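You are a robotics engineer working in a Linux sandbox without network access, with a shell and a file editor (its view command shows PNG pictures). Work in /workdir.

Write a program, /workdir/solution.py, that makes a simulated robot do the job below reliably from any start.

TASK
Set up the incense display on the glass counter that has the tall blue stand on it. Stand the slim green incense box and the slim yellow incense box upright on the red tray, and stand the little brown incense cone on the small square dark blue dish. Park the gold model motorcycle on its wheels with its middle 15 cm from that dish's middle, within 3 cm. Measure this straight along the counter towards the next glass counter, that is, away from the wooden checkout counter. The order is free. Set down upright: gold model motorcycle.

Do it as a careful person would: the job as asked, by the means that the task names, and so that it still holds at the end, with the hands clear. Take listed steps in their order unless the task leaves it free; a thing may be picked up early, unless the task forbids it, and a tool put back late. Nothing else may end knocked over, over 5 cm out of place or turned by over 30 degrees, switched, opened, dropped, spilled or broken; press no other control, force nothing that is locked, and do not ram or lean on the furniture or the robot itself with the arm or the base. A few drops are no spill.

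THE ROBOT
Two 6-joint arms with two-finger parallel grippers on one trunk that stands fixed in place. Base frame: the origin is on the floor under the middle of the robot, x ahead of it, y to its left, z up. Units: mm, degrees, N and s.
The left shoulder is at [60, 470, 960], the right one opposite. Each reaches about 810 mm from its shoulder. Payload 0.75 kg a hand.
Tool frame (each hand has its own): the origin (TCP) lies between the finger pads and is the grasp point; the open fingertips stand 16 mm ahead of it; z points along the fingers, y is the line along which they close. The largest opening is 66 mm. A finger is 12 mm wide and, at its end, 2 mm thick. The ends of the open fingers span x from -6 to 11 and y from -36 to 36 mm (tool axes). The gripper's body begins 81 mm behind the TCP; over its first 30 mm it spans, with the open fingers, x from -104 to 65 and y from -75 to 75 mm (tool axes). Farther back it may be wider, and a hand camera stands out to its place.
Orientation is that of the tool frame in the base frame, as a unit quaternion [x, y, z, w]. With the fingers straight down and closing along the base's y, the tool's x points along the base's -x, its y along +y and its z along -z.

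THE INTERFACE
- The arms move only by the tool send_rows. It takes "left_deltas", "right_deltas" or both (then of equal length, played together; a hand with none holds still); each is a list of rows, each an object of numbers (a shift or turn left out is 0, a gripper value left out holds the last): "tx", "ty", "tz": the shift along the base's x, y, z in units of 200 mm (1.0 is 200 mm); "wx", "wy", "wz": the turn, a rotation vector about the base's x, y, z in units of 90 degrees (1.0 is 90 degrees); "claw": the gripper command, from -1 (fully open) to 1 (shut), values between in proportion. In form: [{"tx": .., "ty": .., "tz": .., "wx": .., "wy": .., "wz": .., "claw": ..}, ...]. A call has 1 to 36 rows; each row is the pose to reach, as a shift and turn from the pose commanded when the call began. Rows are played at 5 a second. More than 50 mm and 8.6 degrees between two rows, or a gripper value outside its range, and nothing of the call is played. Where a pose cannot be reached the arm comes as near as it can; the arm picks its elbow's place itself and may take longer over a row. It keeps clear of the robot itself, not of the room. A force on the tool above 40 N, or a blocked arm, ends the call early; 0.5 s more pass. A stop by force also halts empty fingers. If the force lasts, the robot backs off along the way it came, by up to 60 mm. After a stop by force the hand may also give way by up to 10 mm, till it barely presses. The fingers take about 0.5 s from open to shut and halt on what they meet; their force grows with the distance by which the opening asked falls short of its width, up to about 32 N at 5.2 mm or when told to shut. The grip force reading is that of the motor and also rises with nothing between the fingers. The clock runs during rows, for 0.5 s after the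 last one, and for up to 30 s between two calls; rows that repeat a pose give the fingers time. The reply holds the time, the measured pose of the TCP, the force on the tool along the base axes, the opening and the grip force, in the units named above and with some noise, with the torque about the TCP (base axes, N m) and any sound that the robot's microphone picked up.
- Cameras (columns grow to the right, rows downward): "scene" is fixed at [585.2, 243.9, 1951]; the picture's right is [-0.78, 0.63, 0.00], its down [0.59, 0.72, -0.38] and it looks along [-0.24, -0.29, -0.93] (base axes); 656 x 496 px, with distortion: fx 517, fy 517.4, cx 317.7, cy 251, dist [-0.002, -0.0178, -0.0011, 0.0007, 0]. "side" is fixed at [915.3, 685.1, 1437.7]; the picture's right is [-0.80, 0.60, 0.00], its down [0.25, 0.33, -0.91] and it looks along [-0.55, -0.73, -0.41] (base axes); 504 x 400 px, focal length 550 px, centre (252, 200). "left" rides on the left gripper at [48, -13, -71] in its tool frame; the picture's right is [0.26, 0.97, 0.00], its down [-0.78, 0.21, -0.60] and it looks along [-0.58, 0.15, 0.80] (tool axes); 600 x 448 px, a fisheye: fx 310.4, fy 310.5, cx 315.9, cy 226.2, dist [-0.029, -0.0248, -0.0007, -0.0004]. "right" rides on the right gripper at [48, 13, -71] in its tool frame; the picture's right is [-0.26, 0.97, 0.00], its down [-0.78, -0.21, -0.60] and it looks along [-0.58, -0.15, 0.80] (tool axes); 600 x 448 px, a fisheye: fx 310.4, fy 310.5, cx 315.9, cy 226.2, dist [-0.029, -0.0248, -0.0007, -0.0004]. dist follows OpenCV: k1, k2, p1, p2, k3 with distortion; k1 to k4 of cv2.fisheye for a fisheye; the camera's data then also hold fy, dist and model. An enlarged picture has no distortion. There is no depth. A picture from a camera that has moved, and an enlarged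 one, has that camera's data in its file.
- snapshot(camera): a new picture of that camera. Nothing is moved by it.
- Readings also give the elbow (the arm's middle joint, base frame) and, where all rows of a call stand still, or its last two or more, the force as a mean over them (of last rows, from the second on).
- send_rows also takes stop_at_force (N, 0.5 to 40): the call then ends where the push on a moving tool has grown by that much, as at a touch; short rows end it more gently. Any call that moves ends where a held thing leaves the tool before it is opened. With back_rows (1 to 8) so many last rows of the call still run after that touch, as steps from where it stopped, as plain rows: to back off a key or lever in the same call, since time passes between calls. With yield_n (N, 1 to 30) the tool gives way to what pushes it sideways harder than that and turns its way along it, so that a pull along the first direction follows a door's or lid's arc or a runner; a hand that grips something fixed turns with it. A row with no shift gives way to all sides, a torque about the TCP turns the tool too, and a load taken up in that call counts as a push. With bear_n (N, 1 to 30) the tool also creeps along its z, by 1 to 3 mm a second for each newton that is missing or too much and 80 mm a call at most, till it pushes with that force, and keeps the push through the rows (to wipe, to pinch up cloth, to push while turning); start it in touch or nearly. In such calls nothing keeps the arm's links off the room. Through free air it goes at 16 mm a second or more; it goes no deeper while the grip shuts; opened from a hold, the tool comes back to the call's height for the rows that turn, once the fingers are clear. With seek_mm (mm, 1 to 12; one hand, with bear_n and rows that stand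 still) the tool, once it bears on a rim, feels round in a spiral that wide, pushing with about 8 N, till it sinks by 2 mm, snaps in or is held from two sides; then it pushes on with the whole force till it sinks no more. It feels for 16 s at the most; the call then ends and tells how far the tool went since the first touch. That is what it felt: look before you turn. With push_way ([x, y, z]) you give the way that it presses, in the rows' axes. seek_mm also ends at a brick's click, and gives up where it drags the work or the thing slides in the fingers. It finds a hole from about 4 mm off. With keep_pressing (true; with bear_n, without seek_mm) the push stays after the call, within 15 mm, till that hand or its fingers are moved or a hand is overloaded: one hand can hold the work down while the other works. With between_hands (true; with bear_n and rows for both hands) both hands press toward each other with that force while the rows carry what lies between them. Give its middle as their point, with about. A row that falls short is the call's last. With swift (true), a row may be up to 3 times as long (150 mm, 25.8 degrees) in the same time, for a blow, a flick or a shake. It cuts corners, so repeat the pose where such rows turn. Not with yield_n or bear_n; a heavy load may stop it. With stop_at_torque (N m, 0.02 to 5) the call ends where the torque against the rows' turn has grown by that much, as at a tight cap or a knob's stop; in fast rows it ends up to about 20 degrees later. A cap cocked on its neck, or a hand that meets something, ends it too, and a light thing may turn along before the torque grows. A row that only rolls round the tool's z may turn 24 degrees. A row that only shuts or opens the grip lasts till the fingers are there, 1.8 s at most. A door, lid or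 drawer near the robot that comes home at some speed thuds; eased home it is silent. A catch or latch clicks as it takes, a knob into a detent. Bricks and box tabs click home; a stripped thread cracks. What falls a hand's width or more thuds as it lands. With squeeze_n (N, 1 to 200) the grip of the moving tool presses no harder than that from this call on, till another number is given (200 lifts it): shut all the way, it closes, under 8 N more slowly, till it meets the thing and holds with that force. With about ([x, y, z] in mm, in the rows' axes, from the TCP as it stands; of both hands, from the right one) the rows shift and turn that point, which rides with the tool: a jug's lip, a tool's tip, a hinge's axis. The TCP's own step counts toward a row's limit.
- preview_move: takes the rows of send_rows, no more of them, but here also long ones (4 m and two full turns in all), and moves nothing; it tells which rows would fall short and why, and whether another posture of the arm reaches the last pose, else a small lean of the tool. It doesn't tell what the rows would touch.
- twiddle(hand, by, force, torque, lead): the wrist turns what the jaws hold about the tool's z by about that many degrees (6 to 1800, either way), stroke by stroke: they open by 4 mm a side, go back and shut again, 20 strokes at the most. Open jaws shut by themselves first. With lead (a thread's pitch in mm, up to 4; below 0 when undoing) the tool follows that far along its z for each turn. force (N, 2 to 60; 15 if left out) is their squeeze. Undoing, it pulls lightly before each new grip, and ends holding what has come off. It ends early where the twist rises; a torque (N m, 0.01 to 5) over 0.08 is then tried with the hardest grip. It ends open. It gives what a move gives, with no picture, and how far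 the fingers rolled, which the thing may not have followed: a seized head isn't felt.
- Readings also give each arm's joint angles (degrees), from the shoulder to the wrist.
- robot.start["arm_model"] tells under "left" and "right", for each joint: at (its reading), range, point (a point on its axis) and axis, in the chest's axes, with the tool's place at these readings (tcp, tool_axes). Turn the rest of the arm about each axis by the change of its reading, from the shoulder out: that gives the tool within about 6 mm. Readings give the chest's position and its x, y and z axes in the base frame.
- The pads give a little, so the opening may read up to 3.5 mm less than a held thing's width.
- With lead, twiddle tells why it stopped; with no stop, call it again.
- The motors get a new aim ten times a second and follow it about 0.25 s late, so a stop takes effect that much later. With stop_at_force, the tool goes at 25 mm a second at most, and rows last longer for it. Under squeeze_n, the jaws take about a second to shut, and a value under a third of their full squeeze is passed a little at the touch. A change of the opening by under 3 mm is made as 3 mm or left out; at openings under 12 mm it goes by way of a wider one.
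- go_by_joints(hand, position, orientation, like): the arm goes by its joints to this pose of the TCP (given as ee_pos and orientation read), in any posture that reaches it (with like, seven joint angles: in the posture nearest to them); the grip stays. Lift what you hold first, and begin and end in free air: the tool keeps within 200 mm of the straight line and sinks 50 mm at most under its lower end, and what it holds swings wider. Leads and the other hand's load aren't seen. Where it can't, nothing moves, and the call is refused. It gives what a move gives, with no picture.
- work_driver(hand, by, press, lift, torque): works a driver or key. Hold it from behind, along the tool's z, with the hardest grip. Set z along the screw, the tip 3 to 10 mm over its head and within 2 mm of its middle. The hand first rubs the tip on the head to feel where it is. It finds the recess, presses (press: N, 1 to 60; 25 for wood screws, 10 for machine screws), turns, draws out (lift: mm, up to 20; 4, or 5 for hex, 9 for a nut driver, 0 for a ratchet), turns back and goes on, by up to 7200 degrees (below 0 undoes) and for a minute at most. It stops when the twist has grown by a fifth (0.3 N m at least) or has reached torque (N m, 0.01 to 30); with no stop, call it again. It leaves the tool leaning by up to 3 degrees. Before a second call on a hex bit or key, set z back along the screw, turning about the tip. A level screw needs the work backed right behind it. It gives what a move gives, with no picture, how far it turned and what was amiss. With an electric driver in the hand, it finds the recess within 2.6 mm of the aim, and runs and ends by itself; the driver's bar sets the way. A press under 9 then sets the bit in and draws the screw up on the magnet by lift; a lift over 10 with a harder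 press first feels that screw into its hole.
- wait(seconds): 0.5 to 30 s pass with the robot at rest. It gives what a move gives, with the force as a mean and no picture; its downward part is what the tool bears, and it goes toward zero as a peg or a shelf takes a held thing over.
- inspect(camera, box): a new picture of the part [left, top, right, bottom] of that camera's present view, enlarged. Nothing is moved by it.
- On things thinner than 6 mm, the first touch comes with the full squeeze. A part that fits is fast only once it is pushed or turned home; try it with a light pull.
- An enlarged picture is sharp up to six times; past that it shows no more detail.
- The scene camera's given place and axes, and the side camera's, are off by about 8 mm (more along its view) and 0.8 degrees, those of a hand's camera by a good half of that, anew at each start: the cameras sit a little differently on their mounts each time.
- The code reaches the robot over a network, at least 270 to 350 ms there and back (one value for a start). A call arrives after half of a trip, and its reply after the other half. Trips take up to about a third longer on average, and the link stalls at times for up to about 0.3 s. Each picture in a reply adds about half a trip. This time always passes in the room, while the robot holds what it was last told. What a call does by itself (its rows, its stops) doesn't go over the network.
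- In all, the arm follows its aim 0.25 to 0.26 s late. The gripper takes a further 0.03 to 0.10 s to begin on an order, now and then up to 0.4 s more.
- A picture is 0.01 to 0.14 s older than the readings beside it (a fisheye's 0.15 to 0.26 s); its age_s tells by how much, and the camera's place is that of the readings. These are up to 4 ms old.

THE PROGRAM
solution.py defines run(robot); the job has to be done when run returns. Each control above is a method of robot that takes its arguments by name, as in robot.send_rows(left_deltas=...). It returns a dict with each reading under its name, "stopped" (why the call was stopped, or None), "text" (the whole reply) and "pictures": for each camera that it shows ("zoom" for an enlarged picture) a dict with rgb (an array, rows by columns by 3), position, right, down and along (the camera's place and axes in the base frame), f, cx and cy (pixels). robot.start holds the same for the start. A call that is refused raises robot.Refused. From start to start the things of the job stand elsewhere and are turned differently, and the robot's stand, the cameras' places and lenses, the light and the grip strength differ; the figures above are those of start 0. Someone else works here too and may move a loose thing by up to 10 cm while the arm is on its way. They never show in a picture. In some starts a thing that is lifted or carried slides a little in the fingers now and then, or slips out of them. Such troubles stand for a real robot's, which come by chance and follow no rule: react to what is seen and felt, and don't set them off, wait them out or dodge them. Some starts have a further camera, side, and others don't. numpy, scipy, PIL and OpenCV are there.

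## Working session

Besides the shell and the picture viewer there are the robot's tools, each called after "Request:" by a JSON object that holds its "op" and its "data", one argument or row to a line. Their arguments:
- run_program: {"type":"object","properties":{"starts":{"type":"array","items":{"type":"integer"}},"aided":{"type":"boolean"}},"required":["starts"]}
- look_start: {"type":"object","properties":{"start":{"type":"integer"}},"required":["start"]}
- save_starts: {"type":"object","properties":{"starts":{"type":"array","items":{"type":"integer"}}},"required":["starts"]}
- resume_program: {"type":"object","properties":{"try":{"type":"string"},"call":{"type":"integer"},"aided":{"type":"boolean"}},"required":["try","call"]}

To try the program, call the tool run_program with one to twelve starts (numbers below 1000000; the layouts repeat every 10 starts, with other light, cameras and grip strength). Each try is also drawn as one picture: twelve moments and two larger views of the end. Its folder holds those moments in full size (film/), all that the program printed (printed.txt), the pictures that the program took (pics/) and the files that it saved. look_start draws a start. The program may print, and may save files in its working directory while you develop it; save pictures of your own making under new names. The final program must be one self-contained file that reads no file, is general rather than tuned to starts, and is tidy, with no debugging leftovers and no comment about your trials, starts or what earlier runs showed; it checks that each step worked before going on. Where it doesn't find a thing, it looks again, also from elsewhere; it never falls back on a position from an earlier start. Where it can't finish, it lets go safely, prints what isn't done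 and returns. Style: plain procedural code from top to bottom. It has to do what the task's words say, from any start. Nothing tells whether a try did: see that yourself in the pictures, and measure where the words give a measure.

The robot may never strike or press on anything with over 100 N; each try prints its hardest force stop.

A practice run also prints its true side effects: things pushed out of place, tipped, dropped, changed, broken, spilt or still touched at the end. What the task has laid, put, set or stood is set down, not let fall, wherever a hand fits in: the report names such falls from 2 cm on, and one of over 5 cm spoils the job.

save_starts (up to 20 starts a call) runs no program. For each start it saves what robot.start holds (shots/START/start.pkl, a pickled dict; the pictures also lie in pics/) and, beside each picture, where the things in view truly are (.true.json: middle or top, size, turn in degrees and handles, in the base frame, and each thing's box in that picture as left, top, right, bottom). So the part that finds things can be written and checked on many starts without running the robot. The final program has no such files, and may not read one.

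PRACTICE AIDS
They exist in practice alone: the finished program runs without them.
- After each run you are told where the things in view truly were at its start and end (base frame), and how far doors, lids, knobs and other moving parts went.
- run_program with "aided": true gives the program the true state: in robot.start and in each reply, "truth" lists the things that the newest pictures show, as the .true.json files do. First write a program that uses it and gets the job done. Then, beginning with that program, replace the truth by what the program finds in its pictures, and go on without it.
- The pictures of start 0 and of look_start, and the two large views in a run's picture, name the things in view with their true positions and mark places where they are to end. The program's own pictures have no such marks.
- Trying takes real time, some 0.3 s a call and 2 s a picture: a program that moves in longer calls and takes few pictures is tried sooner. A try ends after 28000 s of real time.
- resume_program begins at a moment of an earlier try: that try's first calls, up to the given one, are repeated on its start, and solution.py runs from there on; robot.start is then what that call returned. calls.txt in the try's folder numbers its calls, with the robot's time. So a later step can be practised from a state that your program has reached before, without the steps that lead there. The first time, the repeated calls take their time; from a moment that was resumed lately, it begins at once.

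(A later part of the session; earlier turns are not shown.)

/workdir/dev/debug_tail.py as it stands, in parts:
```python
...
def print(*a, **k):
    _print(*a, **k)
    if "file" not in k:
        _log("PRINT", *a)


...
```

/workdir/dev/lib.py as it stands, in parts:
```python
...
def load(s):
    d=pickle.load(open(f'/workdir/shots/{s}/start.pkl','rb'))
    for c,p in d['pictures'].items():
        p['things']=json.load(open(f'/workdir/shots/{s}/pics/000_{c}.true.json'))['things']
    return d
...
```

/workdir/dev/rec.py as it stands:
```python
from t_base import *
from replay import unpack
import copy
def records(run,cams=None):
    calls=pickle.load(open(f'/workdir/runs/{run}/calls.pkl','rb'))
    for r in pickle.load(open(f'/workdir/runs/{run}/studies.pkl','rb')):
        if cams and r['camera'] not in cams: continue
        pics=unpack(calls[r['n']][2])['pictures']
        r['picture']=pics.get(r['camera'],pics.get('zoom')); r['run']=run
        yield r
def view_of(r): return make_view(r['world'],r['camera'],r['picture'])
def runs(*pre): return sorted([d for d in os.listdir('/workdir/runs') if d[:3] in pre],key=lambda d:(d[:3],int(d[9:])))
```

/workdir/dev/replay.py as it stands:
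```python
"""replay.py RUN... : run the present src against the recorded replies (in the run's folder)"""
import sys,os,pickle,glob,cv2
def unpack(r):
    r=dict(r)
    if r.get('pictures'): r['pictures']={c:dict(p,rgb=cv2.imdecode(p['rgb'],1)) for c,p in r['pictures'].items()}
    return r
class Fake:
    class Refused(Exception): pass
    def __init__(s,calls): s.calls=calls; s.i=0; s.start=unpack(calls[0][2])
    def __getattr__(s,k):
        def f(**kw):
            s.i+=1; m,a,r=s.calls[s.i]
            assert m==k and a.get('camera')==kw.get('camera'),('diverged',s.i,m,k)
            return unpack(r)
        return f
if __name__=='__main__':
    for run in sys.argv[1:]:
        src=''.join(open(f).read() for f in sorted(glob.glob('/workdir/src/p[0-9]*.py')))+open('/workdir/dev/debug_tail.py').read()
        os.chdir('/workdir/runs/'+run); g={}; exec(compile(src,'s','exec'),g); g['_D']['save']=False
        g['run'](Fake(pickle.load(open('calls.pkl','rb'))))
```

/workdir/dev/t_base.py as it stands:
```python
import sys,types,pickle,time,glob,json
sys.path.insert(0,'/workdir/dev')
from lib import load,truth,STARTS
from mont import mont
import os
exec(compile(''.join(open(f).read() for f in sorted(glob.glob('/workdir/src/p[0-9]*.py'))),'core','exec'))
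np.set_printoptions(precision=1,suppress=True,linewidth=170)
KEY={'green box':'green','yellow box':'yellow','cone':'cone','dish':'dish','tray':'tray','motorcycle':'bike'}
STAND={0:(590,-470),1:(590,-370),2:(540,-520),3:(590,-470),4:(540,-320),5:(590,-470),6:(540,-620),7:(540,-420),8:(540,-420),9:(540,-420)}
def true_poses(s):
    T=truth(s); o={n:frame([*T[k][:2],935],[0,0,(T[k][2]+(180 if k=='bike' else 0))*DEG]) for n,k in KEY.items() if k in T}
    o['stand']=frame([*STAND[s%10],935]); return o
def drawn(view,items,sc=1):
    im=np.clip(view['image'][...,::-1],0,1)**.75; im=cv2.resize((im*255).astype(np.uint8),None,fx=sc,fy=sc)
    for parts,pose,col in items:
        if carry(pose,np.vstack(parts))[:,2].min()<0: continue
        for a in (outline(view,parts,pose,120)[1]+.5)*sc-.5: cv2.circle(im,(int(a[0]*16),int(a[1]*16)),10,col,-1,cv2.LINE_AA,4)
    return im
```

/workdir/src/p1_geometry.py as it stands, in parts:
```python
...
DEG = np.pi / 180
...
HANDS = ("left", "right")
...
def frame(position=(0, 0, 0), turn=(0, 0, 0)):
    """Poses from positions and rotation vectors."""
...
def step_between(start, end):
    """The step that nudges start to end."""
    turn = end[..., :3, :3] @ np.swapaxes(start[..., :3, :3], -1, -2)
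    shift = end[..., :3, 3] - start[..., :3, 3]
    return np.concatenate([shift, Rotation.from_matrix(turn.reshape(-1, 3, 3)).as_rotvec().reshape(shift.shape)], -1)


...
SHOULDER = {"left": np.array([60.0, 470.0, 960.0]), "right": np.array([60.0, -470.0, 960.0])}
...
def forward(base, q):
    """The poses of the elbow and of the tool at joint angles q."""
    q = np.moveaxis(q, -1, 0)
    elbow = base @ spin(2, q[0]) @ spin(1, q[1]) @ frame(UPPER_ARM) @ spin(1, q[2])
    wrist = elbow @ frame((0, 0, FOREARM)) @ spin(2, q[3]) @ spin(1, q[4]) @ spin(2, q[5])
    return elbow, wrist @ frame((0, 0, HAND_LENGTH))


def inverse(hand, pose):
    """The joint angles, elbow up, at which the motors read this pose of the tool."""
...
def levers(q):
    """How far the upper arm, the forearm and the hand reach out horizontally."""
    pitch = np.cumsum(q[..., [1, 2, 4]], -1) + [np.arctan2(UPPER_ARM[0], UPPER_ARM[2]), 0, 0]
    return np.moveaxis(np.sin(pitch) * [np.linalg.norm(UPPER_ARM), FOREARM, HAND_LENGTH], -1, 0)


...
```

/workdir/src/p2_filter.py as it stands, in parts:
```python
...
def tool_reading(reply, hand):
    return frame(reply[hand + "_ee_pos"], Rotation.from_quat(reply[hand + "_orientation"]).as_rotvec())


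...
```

```bash
cd /workdir && python3 - <<'EOF'
import pickle,numpy as np
np.set_printoptions(precision=1,suppress=True,linewidth=200)
for run,lim in (('013_start14',80),('013_start24',80),('013_start26',90)):
    c=pickle.load(open(f'runs/{run}/calls.pkl','rb')); print(run)
    for i,(k,a,r) in enumerate(c[:lim]):
        if k=='send_rows' and 'right_deltas' in a and i>28:
            print(i,len(a['right_deltas']),np.array(r['right_ee_pos']),'F',np.array(r['right_wrist_force']),'T',np.array(r['right_ft_torque']),'q',np.array(r['right_joint angles']),'STOP' if r['stopped'] else '')
print([r['text'] for k,a,r in c if r.get('stopped')][0])
EOF
```

```text
013_start14
30 3 [ 312.9 -129.7 1026.7] F [ -8.1 -10.1  -1.7] T [-0.2  0.2  0.3] q [ 42.2  -8.9   0.  119.3  44.6  36.  -62.3] 
31 2 [ 313.9 -127.8 1028.6] F [-4.9 -2.9  1.6] T [-0.1 -0.   0. ] q [ 42.   -8.8   0.  119.1  46.1  35.9 -63.9] 
32 8 [ 312.6 -128.1 1060.8] F [ -0.7   1.4 -11.4] T [ 0.2 -0.2 -0.3] q [ 42.2 -10.5   0.  114.   39.   41.5 -55. ] 
33 2 [ 313.4 -128.  1068.1] F [ 0.9  3.1 -7.1] T [-0.1  0.1  0.1] q [ 42.1 -11.    0.  113.5  39.1  41.8 -55.4] 
36 8 [ 328.  -106.  1066.8] F [ -8.4 -10.8  -5.8] T [-0.2  0.3  0.2] q [ 48.3  -8.3   0.  110.6  22.4  33.3 -30.3] 
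39 7 [ 355.8  -87.4 1065.8] F [ -8.9 -12.5  -4.9] T [-0.1  0.2  0.1] q [ 49.4  -2.9   0.  104.8  13.4  31.7 -17.4] 
42 7 [ 384.2  -65.5 1063.4] F [-10.4 -13.3  -6.9] T [ 0.3 -0.2 -0. ] q [ 49.6   3.6   0.   97.1   7.9  32.7 -10.3] 
45 6 [ 414.7  -46.  1064.9] F [-12.3 -13.5  -8.1] T [ 0.3 -0.3  0. ] q [49.5  9.9  0.  88.6  2.7 34.6 -3.7] 
48 7 [ 449.4  -33.1 1065.4] F [-14.8 -13.8  -8.4] T [ 0.3 -0.3 -0. ] q [47.5 16.1  0.  79.7  3.7 37.3 -4.9] 
51 7 [ 483.7  -20.  1063.2] F [-17.7 -17.4  -8.3] T [ 0.3 -0.3 -0. ] q [46.1 23.1  0.  69.4  2.9 40.6 -3.7] 
54 7 [ 518.8   -6.4 1064.8] F [-20.2 -20.2 -10. ] T [ 0.3 -0.2  0. ] q [44.7 31.7  0.  54.9  2.8 47.  -3.6] 
57 7 [ 553.6    5.2 1062.9] F [-26.5 -24.6 -12.4] T [ 0.3 -0.3 -0. ] q [43.2 42.2  0.  36.6  3.1 54.7 -3.2] 
60 7 [ 552.5    5.2 1045.9] F [-18.5 -16.4 -11.3] T [ 0.2 -0.3 -0. ] q [43.4 41.5  0.  40.9  2.3 51.6 -2.7] STOP
61 6 [ 553.6    6.  1061.4] F [-26.7 -25.1 -13.3] T [ 0.3 -0.3 -0. ] q [43.4 44.2  0.  32.6  2.3 57.9 -2.7] 
64 6 [ 549.     5.2 1053.6] F [-25.3 -23.5 -12.6] T [ 0.2 -0.3 -0. ] q [43.7 42.4  0.  37.3  2.1 55.6 -2.3] STOP
65 13 [ 551.4    4.5 1028.7] F [15.5 14.   7.1] T [-0.3  0.2 -0. ] q [43.6 39.8  0.  47.7  2.  45.8 -2.5] 
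66 2 [ 551.7    4.7 1029.1] F [ 0.2  1.7 -0.6] T [ 0.3 -0.3 -0. ] q [43.6 39.8  0.  47.7  2.  45.6 -2.6] 
67 6 [ 551.5    4.6 1023.6] F [-23.6 -22.7  -8.4] T [ 0.3 -0.2  0. ] q [43.6 40.5  0.  47.1  1.9 46.5 -2.5] 
68 12 [ 508.1  -36.8 1079.5] F [19.  18.2  5. ] T [ 0.3 -0.3 -0. ] q [43.6 24.8  0.  63.1  1.9 46.2 -2.6] 
69 30 [ 172.5 -428.9 1164.6] F [ 2.3  0.4 -9.4] T [ 0.1 -0.4 -0.1] q [ 17.9 -39.4   0.  102.7   1.5 118.   -2.7] 
71 28 [ 315.6  -53.4 1104.8] F [-12.3 -10.3  -8. ] T [ 0.2 -0.3 -0.3] q [ 47.2   1.4   0.   92.3  36.9  52.5 -53. ] 
74 12 [ 322.4    0.6 1058.8] F [-10.7 -14.9  -4.6] T [-0.3  0.2  0.3] q [ 51.8  11.    0.   88.5  36.8  45.1 -52.3] 
77 8 [ 324.2   29.6 1032.8] F [ -7.7 -12.6  -2.1] T [-0.3  0.2  0.3] q [ 54.   16.4   0.   86.   37.5  41.1 -52.9] 
013_start24
30 3 [ 314.9 -129.3 1026.9] F [-6.9 -8.8  0.3] T [-0.2  0.3  0.3] q [ 41.9  -8.8   0.  119.5  45.8  35.5 -64. ] 
31 2 [ 314.9 -128.4 1027.2] F [-5.9 -2.5 -0.1] T [-0.1 -0.1 -0. ] q [ 42.   -8.7   0.  119.4  46.1  35.4 -64.4] 
32 8 [ 314.1 -128.9 1063.4] F [ -0.8   2.3 -10.1] T [ 0.1 -0.3 -0.2] q [ 41.9 -10.6   0.  113.6  39.1  42.  -55.3] 
35 8 [ 336.1 -112.  1064.2] F [ -8.1 -11.4  -5.7] T [-0.2  0.3  0.2] q [ 47.5  -8.2   0.  110.8  20.9  32.9 -28.3] 
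38 7 [ 359.2  -93.  1062.3] F [ -7.3 -12.1  -4.7] T [-0.3  0.4  0. ] q [ 51.3  -3.3   0.  105.7   1.2  30.6  -1.3] 
41 7 [ 394.2  -75.1 1064.8] F [-11.  -13.5  -6.9] T [ 0.4 -0.2  0. ] q [51.   3.3  0.  97.2 -5.8 32.8  7.4] 
44 6 [ 423.   -62.1 1062.4] F [-12.1 -13.3  -6.5] T [ 0.3 -0.2  0.1] q [ 51.2   9.    0.   90.4 -13.9  34.7  18. ] 
47 6 [ 455.   -50.5 1064.8] F [-11.5 -16.7  -7.4] T [ 0.3 -0.2  0.1] q [ 50.   15.    0.   81.2 -15.4  38.7  19.9] 
50 7 [ 488.3  -29.6 1061.9] F [-15.7 -18.2  -9.1] T [ 0.3 -0.2  0.1] q [ 49.1  23.    0.   69.7 -15.4  42.2  20.8] 
53 6 [ 518.7  -12.9 1061.8] F [-18.6 -21.7 -10.2] T [ 0.3 -0.4  0.1] q [ 48.4  31.3   0.   56.1 -15.2  48.   20.5] 
56 7 [ 553.1    4.1 1064.4] F [-23.6 -25.7 -12.9] T [ 0.2 -0.3  0.1] q [ 47.5  43.6   0.   34.  -14.9  57.7  19.3] 
59 7 [ 553.9    3.5 1048.2] F [-19.  -21.4 -11.4] T [ 0.2 -0.3  0.1] q [ 47.5  43.2   0.   37.6 -15.6  55.2  20.9] STOP
60 3 [ 554.5    4.2 1058.3] F [-24.9 -27.3 -12.8] T [ 0.2 -0.4  0. ] q [ 47.5  44.8   0.   32.6 -14.9  58.8  20. ] 
63 6 [ 545.2    3.5 1053.5] F [-22.4 -25.6 -13.3] T [ 0.3 -0.2  0.1] q [ 47.9  42.1   0.   38.1 -14.7  56.6  19.6] STOP
64 13 [ 548.3    2.9 1026.1] F [20.3 23.1 10.2] T [-0.3  0.3 -0.1] q [ 47.8  40.    0.   48.1 -17.6  47.4  23.4] 
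65 2 [ 548.3    3.  1026.1] F [-6.3 -6.4 -3.4] T [ 0.1 -0.1  0. ] q [ 47.8  40.    0.   48.1 -17.6  47.4  23.4] 
66 3 [ 548.4    3.3 1025.8] F [-20.5 -24.2  -8.2] T [ 0.3 -0.3  0.1] q [ 47.9  41.    0.   45.9 -16.9  49.5  22.8] 
67 12 [ 494.7  -26.7 1080. ] F [17.5 19.6  4.7] T [ 0.3 -0.2  0.1] q [ 50.2  25.9   0.   61.2 -18.9  50.4  25.7] 
68 28 [ 173.3 -428.6 1164.1] F [ -6.2   0.2 -12.6] T [ 0.1 -0.5 -0.1] q [ 17.8 -39.7   0.  102.9   1.6 117.2  -3.3] 
70 28 [ 319.5  -53.2 1108.3] F [-8.3 -7.9 -2.1] T [-0.3  0.2  0.3] q [ 46.8   1.9   0.   91.   36.8  53.5 -53.4] 
73 12 [ 320.7   -0.5 1057.9] F [ -9.  -13.3  -3. ] T [-0.3  0.2  0.3] q [ 51.8  10.7   0.   89.1  37.4  44.8 -53.3] 
76 8 [ 325.4   29.7 1032.1] F [ -6.5 -10.4  -2.2] T [-0.2  0.3  0.3] q [ 53.8  16.6   0.   85.7  37.7  41.4 -53. ] 
79 3 [ 324.5   35.4 1027.1] F [-10.8 -15.1  -3. ] T [-0.1  0.3  0.2] q [ 54.4  17.7   0.   85.   37.2  41.  -52.6] 
013_start26
30 3 [ 410.2 -364.3 1029.2] F [0.7 3.  7.2] T [-0.1  0.2 -0.3] q [ 41.   -5.7   0.  116.2 -52.8  70.3 101.4] 
31 2 [ 410.2 -364.2 1028.1] F [1.9 2.1 6.3] T [ 0.   0.1 -0.1] q [ 41.   -5.5   0.  116.2 -52.8  70.3 101.2] 
32 9 [ 409.9 -365.8 1069. ] F [ -0.3  -0.7 -10.6] T [ 0.1 -0.3  0.3] q [ 40.8  -7.8   0.  110.5 -50.8  75.4  94.3] 
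35 6 [ 377.5 -356.4 1070.1] F [12.6  9.9  2.3] T [ 0.1 -0.2  0.3] q [ 46.4 -12.2   0.  114.9 -50.8  77.8  96.3] 
38 7 [ 338.2 -344.1 1068.5] F [ 9.6 10.4  3.1] T [0.2 0.1 0.1] q [ 54.1 -17.2   0.  119.8 -50.2  80.6  99. ] 
41 6 [ 305.4 -333.8 1069.9] F [ 8.6 10.1  3.2] T [ 0.2 -0.2  0.3] q [ 61.5 -20.5   0.  122.2 -49.2  84.6 100.9] 
44 7 [ 285.5 -321.3 1070.5] F [-7.  -9.1 -6.7] T [-0.1  0.2 -0.3] q [ 67.2 -21.6   0.  123.1 -49.   86.6 102.7] 
47 7 [ 314.1 -295.8 1067.9] F [ -7.  -10.   -6.4] T [-0.2  0.  -0.3] q [ 63.8 -15.6   0.  118.4 -49.8  81.9 100.2] 
50 7 [ 343.9 -272.4 1069.1] F [-6.9 -8.8 -6.2] T [-0.2  0.  -0.2] q [ 60.8 -10.1   0.  113.  -50.7  78.1  96.7] 
53 6 [ 370.9 -248.3 1070.5] F [ -8.7 -10.2  -5.8] T [-0.2  0.  -0.3] q [ 58.6  -4.8   0.  107.  -50.8  75.3  93.3] 
56 7 [ 400.1 -226.4 1069.8] F [ -9.8 -12.   -6.3] T [-0.2 -0.  -0.3] q [ 56.1   0.3   0.  101.1 -50.5  71.9  89.7] 
59 7 [ 429.2 -201.6 1067.8] F [-10.4 -13.2  -5.5] T [-0.1  0.2 -0.3] q [ 54.4   6.2   0.   94.1 -50.1  69.8  85.4] 
62 7 [ 465.6 -174.3 1068.1] F [-11.1 -12.5  -6. ] T [-0.2 -0.  -0.2] q [ 52.3  13.2   0.   84.6 -49.2  67.8  80.2] 
65 6 [ 492.7 -149.9 1069.6] F [-13.9 -16.4  -7.1] T [ 0.  -0.1  0.1] q [ 51.2  19.    0.   75.8 -47.8  67.   75.5] 
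68 6 [ 528.2 -143.4 1068.5] F [-15.5 -14.5  -7.3] T [-0.3  0.  -0.3] q [ 47.8  23.    0.   70.1 -45.7  62.7  68.6] 
71 7 [ 565.4 -137.  1067.9] F [-18.1 -15.   -7.9] T [-0.3  0.1 -0.3] q [ 44.1  27.8   0.   62.2 -40.9  59.3  58.4] 
74 7 [ 600.1 -129.5 1066.5] F [-21.7 -17.8  -8.8] T [-0.1 -0.1 -0.1] q [ 41.1  33.8   0.   52.4 -35.7  57.9  49.5] 
77 7 [ 632.9 -132.6 1072.1] F [22.3 19.3  7.2] T [-0.2  0.3 -0.2] q [ 37.8  39.4   0.   41.5 -29.6  58.4  38.4] 
80 6 [ 648.9 -159.7 1061.6] F [22.  17.2  3.3] T [-0.2  0.1 -0.1] q [ 34.1  38.    0.   45.7 -26.8  54.2  34.8] 
83 7 [ 669.1 -193.9 1066.6] F [30.9 18.5  7.4] T [-0.2  0.3 -0.1] q [ 29.   37.1   0.   46.1 -20.2  51.8  25.4] 
86 7 [ 689.3 -231.6 1068.5] F [-28.5 -11.5  -9.4] T [-0.2  0.2 -0.1] q [ 23.8  37.1   0.   45.8 -13.6  50.   17. ] 
89 7 [ 709.2 -266.1 1068.4] F [-32.5 -10.5 -12.7] T [ 0.1 -0.3  0. ] q [19.  39.2  0.  41.9 -6.9 51.1  7.5] 
time_s: 138.9
left_ee_pos: [175.5, 429.8, 1159.2]
left_orientation: [0.174, 0.985, -0.001, -0.001]
left_wrist_force: [1.0, -2.4, 6.3]
left_ft_torque: [0.19, 0.26, 0.09]
left_grip_width: 66.0
left_grasp_force: 0.1
left_joint angles: [18.9, -40.0, 0.0, 104.2, 0.2, 116.0, -1.0]
left_elbow: [-79.1, 518.0, 1228.1]
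right_ee_pos: [729.2, -300.9, 1056.7]
right_orientation: [-0.125, 0.905, 0.042, 0.404]
right_wrist_force: [-31.0, -8.1, -11.0]
right_ft_torque: [-0.02, -0.32, -0.02]
right_grip_width: 39.3
right_grasp_force: 6.2
right_joint angles: [14.2, 42.4, 0.0, 38.0, -0.3, 51.6, -1.5]
right_elbow: [299.3, -409.0, 1141.1]
right joints allow a turn about the tool's z of: [170.0, -170.0]
chest position: [0.1, 0.0, 960.1]
chest axes: [[1.0, 0.0, 0.0], [0.0, 1.0, 0.0], [0.0, 0.0, 1.0]]
stops so far: 1, the hardest at 40 N
stopped in row 4 (right hand): the force on the tool passed its limit at 40 N (the readings are from after the stop); the commanded pose is now the measured one
```

View /workdir/runs/013_start26/film.png

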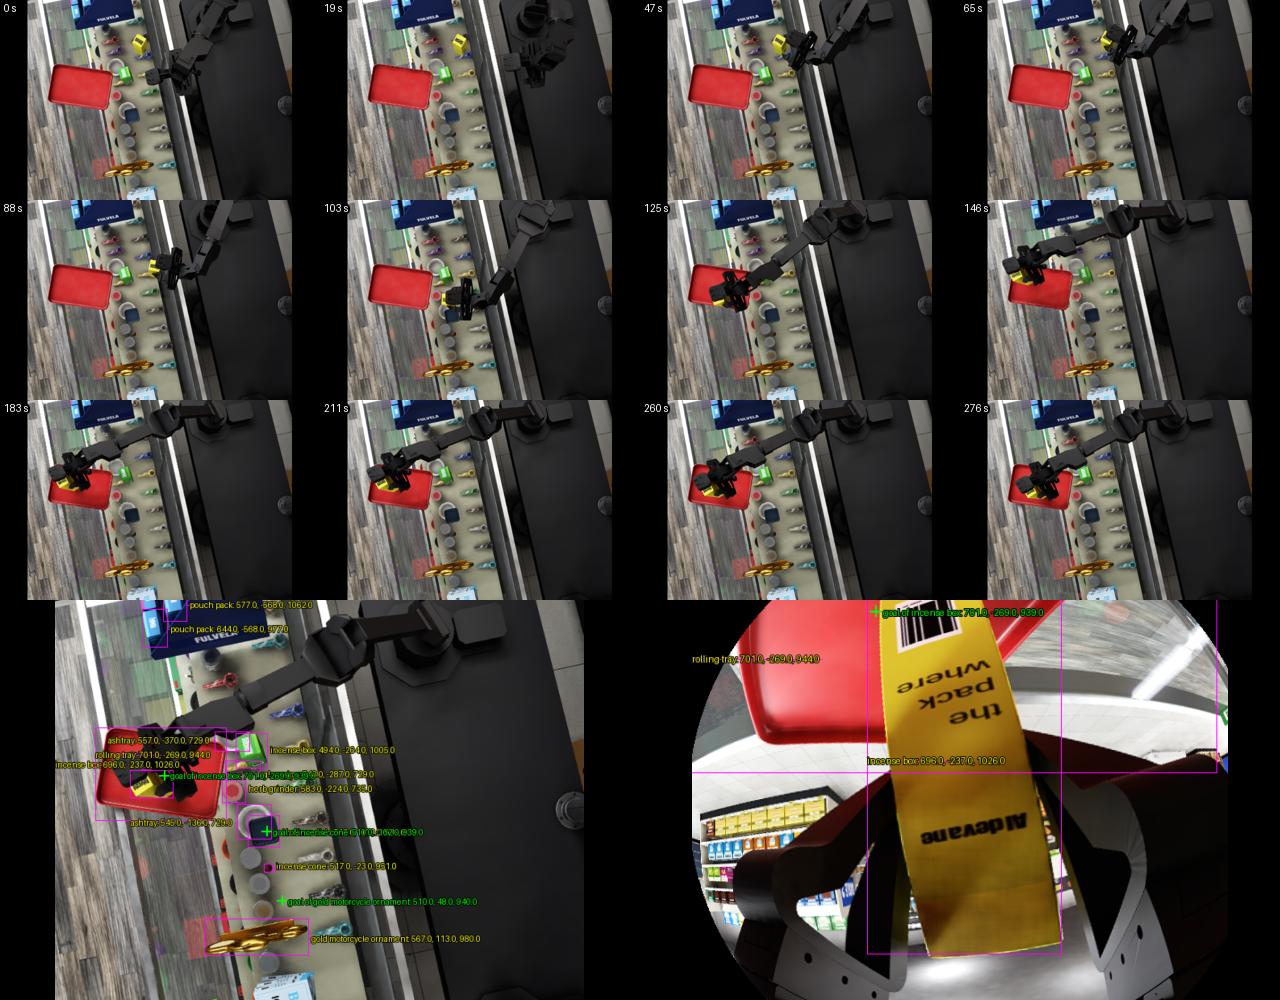

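```bash
cd /workdir/dev && cat > f1.py <<'EOF'
from rec import *
out=[]
for run in runs('009','010','011','012','013'):
    c=pickle.load(open(f'/workdir/runs/{run}/calls.pkl','rb'))
    for i,(k,a,r) in enumerate(c):
        if k!='send_rows': continue
        for h in HANDS:
            rows=a.get(h+'_deltas')
            if rows and 'tx' in rows[0]:
                T=tool_reading(r,h); q=inverse(h,T)
                out.append((run,i,h,q,np.r_[r[h+'_wrist_force'],r[h+'_ft_torque']],bool(r['stopped']) and 'force' in r['stopped']))
pickle.dump(out,open('/tmp/forces.pkl','wb'))
EOF
python3 f1.py; cat > f2.py <<'EOF'
from rec import *
np.set_printoptions(precision=2)
D=pickle.load(open('/tmp/forces.pkl','rb'))
def jac(h,q):
    P=forward(frame(SHOULDER[h]),q+1e-5*np.eye(7,6))[1]; J=step_between(P[-1],P[:-1]).T/1e-5; J[:3]/=1000; return J
import collections
G=collections.defaultdict(list)
for run,i,h,q,W,st in D:
    G[run,h].append(np.r_[jac(h,q).T@W,q/DEG,np.linalg.norm(W[:3]),st,levers(q)])
for k,a in G.items():
    a=np.array(a)
    if len(a)<15: continue
    ext=a[a[:,8]<70]
    print(k[0],k[1][0],len(a),'p90|tau|',np.percentile(abs(a[:,:6]),90,0),'ext',np.percentile(abs(ext[:,1:3]),90,0) if len(ext)>2 else '','min q3 %.0f maxF %.0f stops %d'%(a[:,8].min(),a[:,12].max(),a[:,13].sum()))
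pickle.dump(G,open('/tmp/G.pkl','wb'))
EOF
python3 f2.py
```

```text
009_start1 l 19 p90|tau| [0.66 4.18 5.94 0.33 4.63 0.07] ext [3.64 6.16] min q3 34 maxF 29 stops 0
009_start1 r 45 p90|tau| [1.36 4.64 7.39 0.54 5.3  0.07] ext [4.86 7.42] min q3 43 maxF 36 stops 0
009_start2 l 31 p90|tau| [0.91 3.76 6.01 0.35 3.97 0.07] ext [4.13 6.89] min q3 55 maxF 25 stops 0
009_start2 r 30 p90|tau| [1.28 3.1  6.2  0.45 4.6  0.09] ext [3.15 6.64] min q3 39 maxF 32 stops 0
009_start3 l 41 p90|tau| [1.19 4.64 6.13 0.52 4.25 0.11] ext [4.92 8.29] min q3 54 maxF 32 stops 0
009_start3 r 34 p90|tau| [2.12 2.78 5.75 0.83 4.31 0.1 ] ext [2.72 6.3 ] min q3 38 maxF 35 stops 0
009_start4 l 25 p90|tau| [0.68 4.68 7.17 0.33 4.23 0.06] ext [5.41 7.53] min q3 55 maxF 28 stops 0
009_start4 r 31 p90|tau| [2.58 4.67 6.51 0.89 4.88 0.08] ext [4.78 7.6 ] min q3 39 maxF 39 stops 0
009_start5 l 39 p90|tau| [0.98 3.39 5.7  0.45 3.88 0.08] ext [3.   5.82] min q3 52 maxF 24 stops 0
009_start5 r 26 p90|tau| [0.88 3.94 6.56 0.65 4.63 0.07] ext [4.73 6.81] min q3 47 maxF 32 stops 0
009_start6 l 27 p90|tau| [1.06 0.94 4.23 0.36 2.93 0.11] ext  min q3 73 maxF 17 stops 0
009_start6 r 51 p90|tau| [1.05 1.6  5.1  0.99 3.2  0.09] ext  min q3 72 maxF 20 stops 0
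009_start7 l 26 p90|tau| [0.96 4.48 5.82 0.45 4.55 0.08] ext [4.95 6.81] min q3 49 maxF 30 stops 0
009_start7 r 26 p90|tau| [1.   3.4  6.6  0.71 5.05 0.09] ext [3.13 7.03] min q3 46 maxF 34 stops 0
009_start8 l 25 p90|tau| [0.67 4.54 8.21 0.26 5.25 0.07] ext [5.39 8.32] min q3 40 maxF 32 stops 0
009_start8 r 28 p90|tau| [1.   3.57 5.98 0.57 4.96 0.07] ext [4.63 6.89] min q3 36 maxF 35 stops 0
009_start9 l 29 p90|tau| [0.73 4.26 6.56 0.38 4.25 0.09] ext [4.53 7.29] min q3 56 maxF 26 stops 0
009_start9 r 27 p90|tau| [2.66 3.71 4.92 1.09 5.32 0.09] ext [3.57 5.42] min q3 40 maxF 34 stops 0
010_start1 l 33 p90|tau| [0.83 3.97 6.47 0.32 5.16 0.07] ext [3.89 6.74] min q3 35 maxF 30 stops 0
010_start1 r 25 p90|tau| [1.48 4.39 7.86 0.5  6.02 0.08] ext [4.75 8.07] min q3 39 maxF 38 stops 0
010_start6 l 25 p90|tau| [2.22 2.95 5.7  0.51 5.9  0.09] ext [3.54 6.02] min q3 36 maxF 35 stops 0
010_start6 r 48 p90|tau| [1.06 4.43 7.78 0.51 6.12 0.08] ext [4.82 8.1 ] min q3 34 maxF 38 stops 0
010_start12 l 41 p90|tau| [0.95 6.77 6.36 0.54 3.04 0.13] ext [10.27  7.04] min q3 50 maxF 31 stops 0
010_start12 r 40 p90|tau| [1.07 3.9  6.3  0.5  4.77 0.09] ext [4.31 6.95] min q3 36 maxF 34 stops 0
010_start14 l 32 p90|tau| [0.97 4.77 5.42 0.5  3.27 0.08] ext [5.4  7.38] min q3 58 maxF 26 stops 0
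010_start14 r 34 p90|tau| [2.47 3.95 6.4  0.94 5.38 0.08] ext [5.24 6.88] min q3 38 maxF 39 stops 0
010_start15 l 32 p90|tau| [1.91 3.62 5.3  0.47 4.15 0.08] ext [2.93 5.68] min q3 47 maxF 27 stops 0
010_start15 r 17 p90|tau| [2.65 5.25 4.65 0.72 3.7  0.11] ext [5.65 5.04] min q3 36 maxF 31 stops 0
010_start17 l 27 p90|tau| [2.02 4.26 5.27 0.55 4.52 0.08] ext [4.86 6.19] min q3 46 maxF 30 stops 0
010_start17 r 27 p90|tau| [0.96 4.21 7.19 0.67 5.64 0.07] ext [4.99 7.58] min q3 40 maxF 37 stops 0
010_start18 l 28 p90|tau| [0.68 4.34 6.94 0.34 3.77 0.06] ext [4.6 7.5] min q3 50 maxF 30 stops 0
010_start18 r 25 p90|tau| [1.23 4.56 7.09 0.58 5.58 0.06] ext [4.66 7.22] min q3 38 maxF 35 stops 0
010_start19 l 28 p90|tau| [0.45 3.99 6.01 0.31 3.26 0.07] ext [3.89 7.35] min q3 51 maxF 25 stops 0
010_start19 r 31 p90|tau| [2.23 3.59 5.33 1.03 4.27 0.09] ext [3.86 6.14] min q3 43 maxF 35 stops 0
011_start2 l 43 p90|tau| [0.56 3.54 5.85 0.32 3.65 0.08] ext [4.01 5.87] min q3 51 maxF 26 stops 0
011_start2 r 40 p90|tau| [0.93 3.84 6.39 0.46 4.51 0.08] ext [3.75 6.65] min q3 42 maxF 32 stops 0
011_start5 l 32 p90|tau| [2.19 4.   5.58 0.5  4.58 0.08] ext [2.84 5.81] min q3 47 maxF 28 stops 0
011_start5 r 42 p90|tau| [1.28 3.56 6.25 0.96 3.9  0.1 ] ext [4.11 6.72] min q3 41 maxF 32 stops 0
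011_start6 l 20 p90|tau| [2.17 4.4  7.45 0.5  5.79 0.07] ext [4.74 7.46] min q3 37 maxF 35 stops 0
011_start6 r 53 p90|tau| [1.08 4.23 7.54 0.76 5.74 0.07] ext [4.6  7.72] min q3 36 maxF 38 stops 0
011_start12 l 40 p90|tau| [0.54 4.15 6.14 0.4  3.37 0.06] ext [4.58 6.03] min q3 51 maxF 25 stops 0
011_start12 r 39 p90|tau| [1.26 3.37 6.64 0.39 5.32 0.07] ext [3.6  6.84] min q3 34 maxF 36 stops 0
011_start14 l 33 p90|tau| [1.02 4.31 6.61 0.44 4.73 0.07] ext [4.53 6.97] min q3 46 maxF 29 stops 0
011_start14 r 50 p90|tau| [2.16 4.07 6.7  0.86 4.78 0.08] ext [3.97 7.2 ] min q3 43 maxF 36 stops 0
011_start15 l 30 p90|tau| [3.02 3.33 5.52 0.38 4.58 0.08] ext [2.58 5.8 ] min q3 45 maxF 30 stops 0
011_start15 r 41 p90|tau| [1.12 3.57 6.39 0.72 4.51 0.09] ext [4.41 6.74] min q3 44 maxF 32 stops 0
012_start0 l 59 p90|tau| [0.85 3.25 5.09 0.48 3.42 0.07] ext [3.44 5.52] min q3 35 maxF 29 stops 0
012_start5 l 27 p90|tau| [1.52 3.34 5.23 0.57 3.54 0.09] ext [3.34 5.56] min q3 48 maxF 27 stops 0
012_start7 l 35 p90|tau| [1.46 2.46 4.49 0.76 3.54 0.09] ext [3.73 5.83] min q3 62 maxF 23 stops 0
012_start9 l 30 p90|tau| [0.74 3.74 5.4  0.35 3.37 0.07] ext [3.57 6.05] min q3 59 maxF 23 stops 0
013_start14 l 32 p90|tau| [0.9  4.05 6.32 0.47 3.89 0.06] ext [4.11 6.94] min q3 57 maxF 26 stops 0
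013_start14 r 44 p90|tau| [2.16 4.43 7.34 0.8  4.93 0.07] ext [4.98 7.94] min q3 33 maxF 39 stops 2
013_start20 l 35 p90|tau| [0.84 3.6  6.27 0.46 3.62 0.07] ext [3.72 5.79] min q3 56 maxF 22 stops 0
013_start20 r 42 p90|tau| [3.94 3.63 6.7  0.73 4.95 0.08] ext [3.88 7.13] min q3 36 maxF 37 stops 0
013_start21 l 35 p90|tau| [0.79 3.9  6.49 0.45 5.16 0.07] ext [4.2  6.65] min q3 39 maxF 30 stops 0
013_start21 r 36 p90|tau| [1.15 4.36 7.73 0.47 5.78 0.06] ext [4.73 8.08] min q3 39 maxF 36 stops 0
013_start22 l 37 p90|tau| [0.59 3.8  6.31 0.37 3.99 0.07] ext [4.66 6.5 ] min q3 51 maxF 26 stops 0
013_start22 r 38 p90|tau| [1.06 3.47 6.31 0.42 5.07 0.07] ext [3.5  6.67] min q3 37 maxF 35 stops 0
013_start24 l 32 p90|tau| [0.82 4.34 6.81 0.43 3.9  0.09] ext [4.37 7.21] min q3 56 maxF 26 stops 0
013_start24 r 44 p90|tau| [1.73 5.27 7.65 0.9  5.3  0.07] ext [5.54 7.86] min q3 33 maxF 39 stops 2
013_start25 l 31 p90|tau| [1.1  3.55 5.38 0.64 3.59 0.09] ext [3.63 4.89] min q3 49 maxF 27 stops 0
013_start25 r 38 p90|tau| [1.45 2.83 6.41 0.89 4.02 0.11] ext [2.87 6.57] min q3 47 maxF 32 stops 0
013_start26 r 95 p90|tau| [1.97 5.11 7.64 1.19 6.4  0.07] ext [5.19 7.67] min q3 15 maxF 39 stops 33
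013_start27 l 48 p90|tau| [1.35 3.74 6.01 0.66 3.76 0.08] ext [4.18 7.21] min q3 43 maxF 29 stops 0
013_start27 r 40 p90|tau| [2.07 3.79 6.27 1.08 5.08 0.08] ext [4.14 6.9 ] min q3 41 maxF 37 stops 0
```

```bash
cd /workdir/dev && cat > f3.py <<'EOF'
from rec import *
np.set_printoptions(precision=2)
D=pickle.load(open('/tmp/forces.pkl','rb'))
def jac(h,q):
    P=forward(frame(SHOULDER[h]),q+1e-5*np.eye(7,6))[1]; J=step_between(P[-1],P[:-1]).T/1e-5; J[:3]/=1000; return J
R=[]
for run,i,h,q,W,st in D:
    J=jac(h,q); p=forward(frame(SHOULDER[h]),q)[1][:3,3]-SHOULDER[h]
    t3=J[:3,:3].T@W[:3]
    R.append([np.linalg.norm(p),np.linalg.norm(W[:3]),np.linalg.svd(J[:3])[1][-1],np.linalg.svd(J[:3,:3])[1][-1],*t3,st,q[2]/DEG,h=='left',np.hypot(*p[:2])])
R=np.array(R)
import matplotlib; matplotlib.use('Agg'); import matplotlib.pyplot as plt
f,a=plt.subplots(2,3,figsize=(17,10)); a=a.ravel(); c=np.where(R[:,7]>0,'r',np.where(R[:,9]>0,'g','b'))
for ax,(x,y,t) in zip(a,((R[:,0],R[:,1],'dist'),(1/R[:,2],R[:,1],'1/smin6'),(1/R[:,3],R[:,1],'1/smin3'),(R[:,8],R[:,1],'q3'),(R[:,0],R[:,5],'tau2'),(R[:,0],R[:,6],'tau3'))):
    ax.scatter(x,y,s=6,c=c); ax.set_title(t); ax.grid()
plt.tight_layout(); plt.savefig('/tmp/m.png',dpi=80)
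EOF
python3 f3.py
```

```text
Traceback (most recent call last):
  File "/workdir/dev/f3.py", line 12, in <module>
    import matplotlib; matplotlib.use('Agg'); import matplotlib.pyplot as plt
    ^^^^^^^^^^^^^^^^^
ModuleNotFoundError: No module named 'matplotlib'
```

```bash
cd /workdir/dev && cat > plot.py <<'EOF'
import numpy as np,cv2
def scatter(panels,path,cols=3,W=560,H=420):
    ims=[]
    for x,y,c,t in panels:
        im=np.full((H,W,3),255,np.uint8); x0,x1,y0,y1=x.min(),x.max(),y.min(),y.max()
        X=lambda v:int(45+(v-x0)/(x1-x0)*(W-60)); Y=lambda v:int(H-25-(v-y0)/(y1-y0)*(H-45))
        for v in np.linspace(x0,x1,7): cv2.line(im,(X(v),20),(X(v),H-25),(220,)*3); cv2.putText(im,'%.3g'%v,(X(v)-15,H-8),0,.4,(0,0,0))
        for v in np.linspace(y0,y1,9): cv2.line(im,(45,Y(v)),(W-15,Y(v)),(220,)*3); cv2.putText(im,'%.3g'%v,(2,Y(v)+4),0,.4,(0,0,0))
        for a,b,k in zip(x,y,c): cv2.circle(im,(X(a),Y(b)),1+(k==2),[(200,60,0),(0,160,0),(0,0,255)][int(k)],-1)
        cv2.putText(im,t,(60,15),0,.5,(0,0,0)); ims.append(im)
    while len(ims)%cols: ims.append(np.full((H,W,3),255,np.uint8))
    cv2.imwrite(path,np.vstack([np.hstack(ims[i:i+cols]) for i in range(0,len(ims),cols)]))
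EOF
python3 - <<'EOF'
s=open('f3.py').read(); s=s[:s.index('import matplotlib')]
s+='''from plot import scatter
c=np.where(R[:,7]>0,2,R[:,9])
scatter([(x,y,c,t) for x,y,t in ((R[:,0],R[:,1],'dist'),(1/R[:,2],R[:,1],'1/smin6'),(1/R[:,3],R[:,1],'1/smin3'),(R[:,8],R[:,1],'q3'),(R[:,0],R[:,5],'tau2'),(R[:,0],R[:,6],'tau3'))],'/tmp/m.png')
'''
open('f3.py','w').write(s)
EOF
python3 f3.py
```

```text
(no output)
```

View /tmp/m.png

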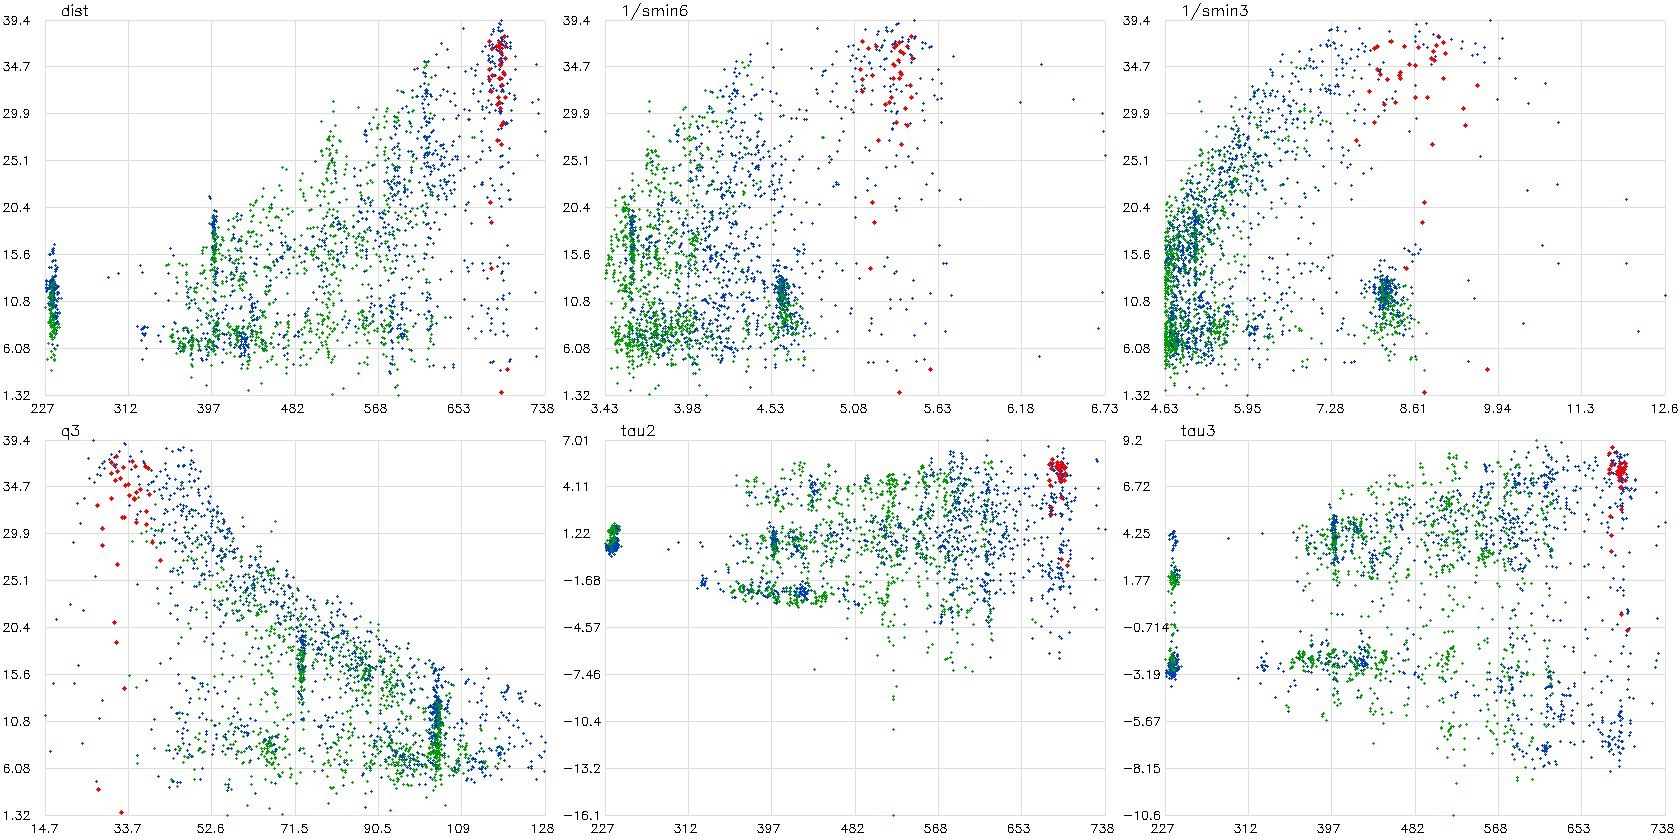

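```bash
cd /workdir/dev && cat > f4.py <<'EOF'
from rec import *
from plot import scatter
np.set_printoptions(precision=2)
D=pickle.load(open('/tmp/forces.pkl','rb'))
def jw(h,q):
    P=forward(frame(SHOULDER[h]),q+1e-5*np.eye(7,6))[1]@frame((0,0,-200)); return (P[:3,:3,3]-P[-1,:3,3]).T/1e-5/1000
lam=float(sys.argv[1]); R=[]
for run,i,h,q,W,st in D:
    J=jw(h,q); t=J.T@W[:3]+lam**2*np.linalg.solve(J,W[:3]); u,f,tl=levers(q)
    R.append([q[2]/DEG,*t,st,h=='left',(u+f+.4*tl),f+.4*tl])
R=np.array(R); c=np.where(R[:,4]>0,2,R[:,5])
scatter([(x,np.clip(y,-6,6),c,t) for x,y,t in ((R[:,0],R[:,1],'t1 q3'),(R[:,0],R[:,2],'t2 q3'),(R[:,0],R[:,3],'t3 q3'),(R[:,6],R[:,2],'t2 load'),(R[:,7],R[:,3],'t3 load'),(R[:,2],R[:,3],'t3 t2'))],'/tmp/m.png')
EOF
python3 f4.py 0.05
```

```text
(no output)
```

View /tmp/m.png

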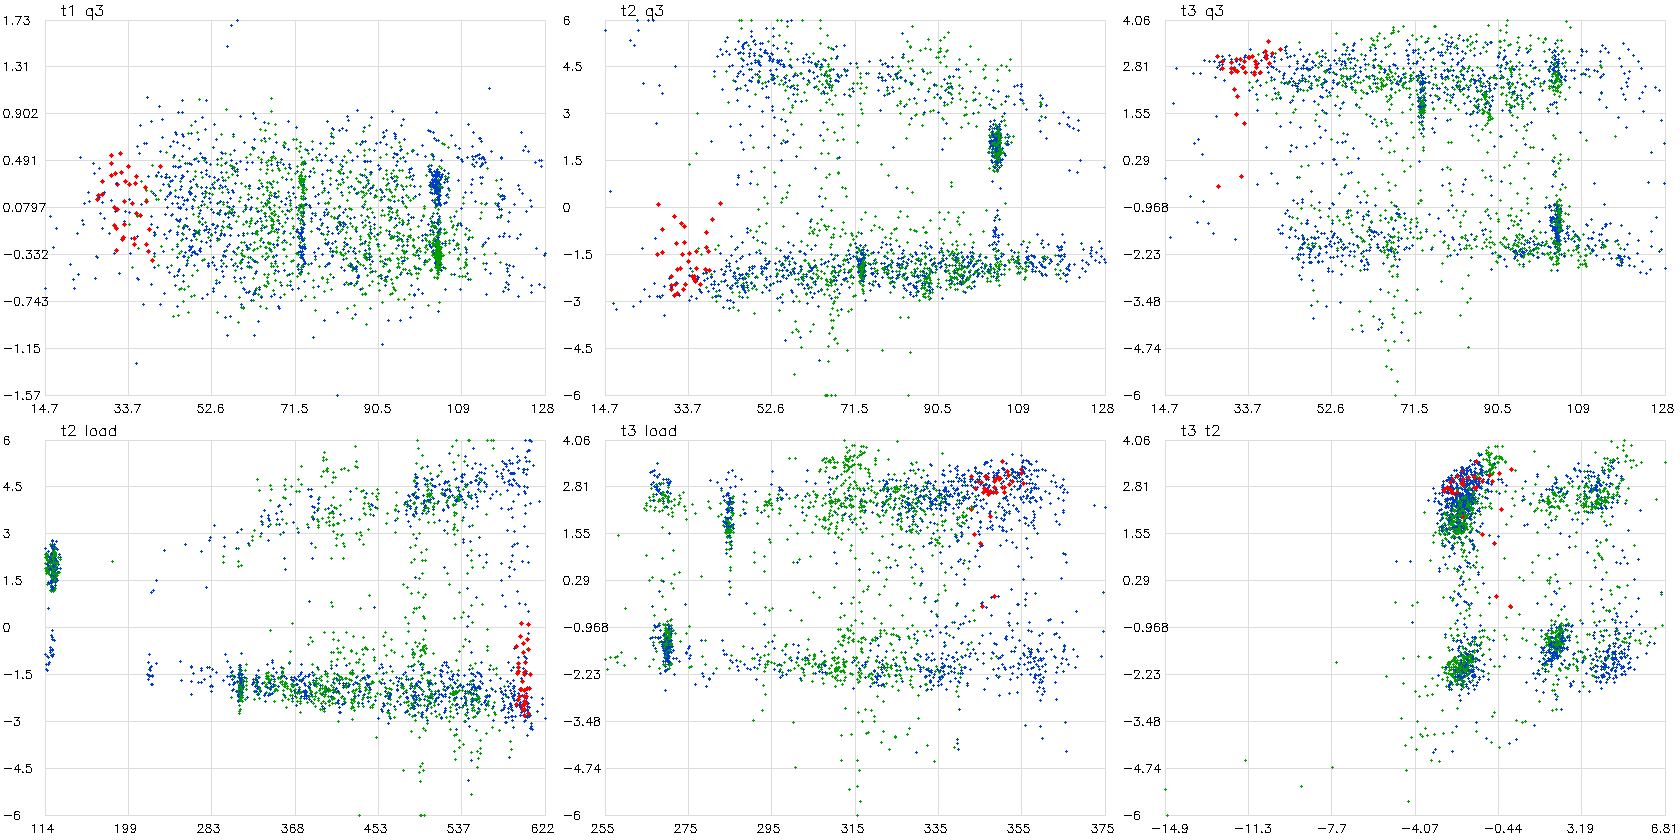

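```bash
cd /workdir/dev && cat > f5.py <<'EOF'
from rec import *
import collections
np.set_printoptions(precision=2)
D=pickle.load(open('/tmp/forces.pkl','rb'))
def jw(h,q):
    P=forward(frame(SHOULDER[h]),q+1e-5*np.eye(7,6))[1]@frame((0,0,-200)); return (P[:3,:3,3]-P[-1,:3,3]).T/1e-5/1000
lam=.05; G=collections.defaultdict(list)
for run,i,h,q,W,st in D:
    if q[2]>70*DEG: continue
    J=jw(h,q); t=J.T@W[:3]+lam**2*np.linalg.solve(J,W[:3]); G[int(run[9:]),h].append(t[2]-t[1]/2)
for k in sorted(G):
    a=np.array(G[k]); p,m=a[a>2.6],a[a<-2.6]
    print(k,len(p),'%.2f+-%.2f'%(np.median(p),p.std()) if len(p) else '',len(m),'%.2f'%np.median(m) if len(m) else '')
for q3 in range(30,75,5):
    q=np.array([0,35,q3,0,40,0])*DEG; J=jw('right',q)
    print(q3,*['%.1f'%np.linalg.norm(np.linalg.solve(J@J.T+lam**2*np.eye(3),J@t)) for t in ([.3,-2.4,2.8],[.3,4.8,-1.9],[.3,-2.4,-1.9],[.3,4.8,2.8],[.3,0,2.8],[.3,4.8,0])])
EOF
python3 f5.py | paste - - ; sed -n '/^ *92 /,/^ *112 /p' ../runs/013_start26/log.txt | grep -v "  seen\|study\|unclear" | cut -c1-150
```

```text
(0, 'left') 7 3.10+-0.10 0 	(1, 'left') 9 3.21+-0.18 2 -3.42
(1, 'right') 16 3.92+-0.25 9 -4.38	(2, 'left') 5 3.46+-0.28 2 -3.78
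(2, 'right') 11 3.51+-0.23 11 -3.74	(3, 'left') 3 4.08+-0.17 4 -4.17
(3, 'right') 2 3.91+-0.09 7 -3.79	(4, 'left') 2 4.00+-0.13 1 -2.87
(4, 'right') 2 4.16+-0.10 6 -3.94	(5, 'left') 12 3.41+-0.08 4 -3.77
(5, 'right') 6 3.60+-0.14 9 -4.05	(6, 'left') 12 3.39+-0.33 4 -4.27
(6, 'right') 18 4.05+-0.50 15 -4.45	(7, 'left') 6 3.33+-0.18 3 -3.88
(7, 'right') 2 3.96+-0.04 7 -4.24	(8, 'left') 4 3.92+-0.58 3 -3.86
(8, 'right') 1 3.94+-0.00 3 -3.89	(9, 'left') 6 3.46+-0.37 3 -3.70
(9, 'right') 3 3.51+-0.36 3 -3.68	(12, 'left') 7 3.39+-0.26 1 -3.80
(12, 'right') 14 3.58+-0.16 11 -4.02	(14, 'left') 8 3.73+-0.40 4 -3.51
(14, 'right') 21 4.07+-0.50 16 -4.07	(15, 'left') 4 3.45+-0.06 6 -3.95
(15, 'right') 8 3.54+-0.27 7 -3.75	(17, 'left') 2 3.49+-0.06 3 -3.42
(17, 'right') 4 3.97+-0.14 5 -4.34	(18, 'left') 3 3.92+-0.38 1 -4.18
(18, 'right') 4 3.75+-0.12 4 -4.00	(19, 'left') 2 3.64+-0.15 2 -3.03
(19, 'right') 3 3.27+-0.23 2 -3.99	(20, 'left') 4 3.25+-0.14 0 
(20, 'right') 8 3.89+-0.27 7 -3.80	(21, 'left') 4 3.34+-0.27 3 -3.73
(21, 'right') 10 3.94+-0.24 6 -4.43	(22, 'left') 4 3.45+-0.28 1 -3.28
(22, 'right') 9 3.48+-0.20 5 -4.08	(24, 'left') 2 4.03+-0.14 0 
(24, 'right') 10 4.18+-0.23 5 -3.91	(25, 'left') 1 3.54+-0.00 0 
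(25, 'right') 3 3.61+-0.10 4 -4.20	(26, 'right') 52 4.06+-0.34 10 -3.82
(27, 'left') 4 3.56+-0.32 2 -3.66	(27, 'right') 9 3.75+-0.45 6 -4.32
30 35.5 38.5 7.7 9.1 25.0 22.2	35 35.6 38.6 7.7 9.1 25.0 22.3
40 34.3 37.2 7.5 9.1 24.0 21.6	45 32.4 35.3 7.3 9.1 22.7 20.6
50 30.5 33.3 7.0 9.1 21.3 19.6	55 28.6 31.3 6.8 9.1 20.0 18.7
60 26.8 29.5 6.6 9.2 18.7 17.8	65 25.2 27.9 6.4 9.3 17.6 17.0
70 23.8 26.5 6.3 9.5 16.5 16.4	
```

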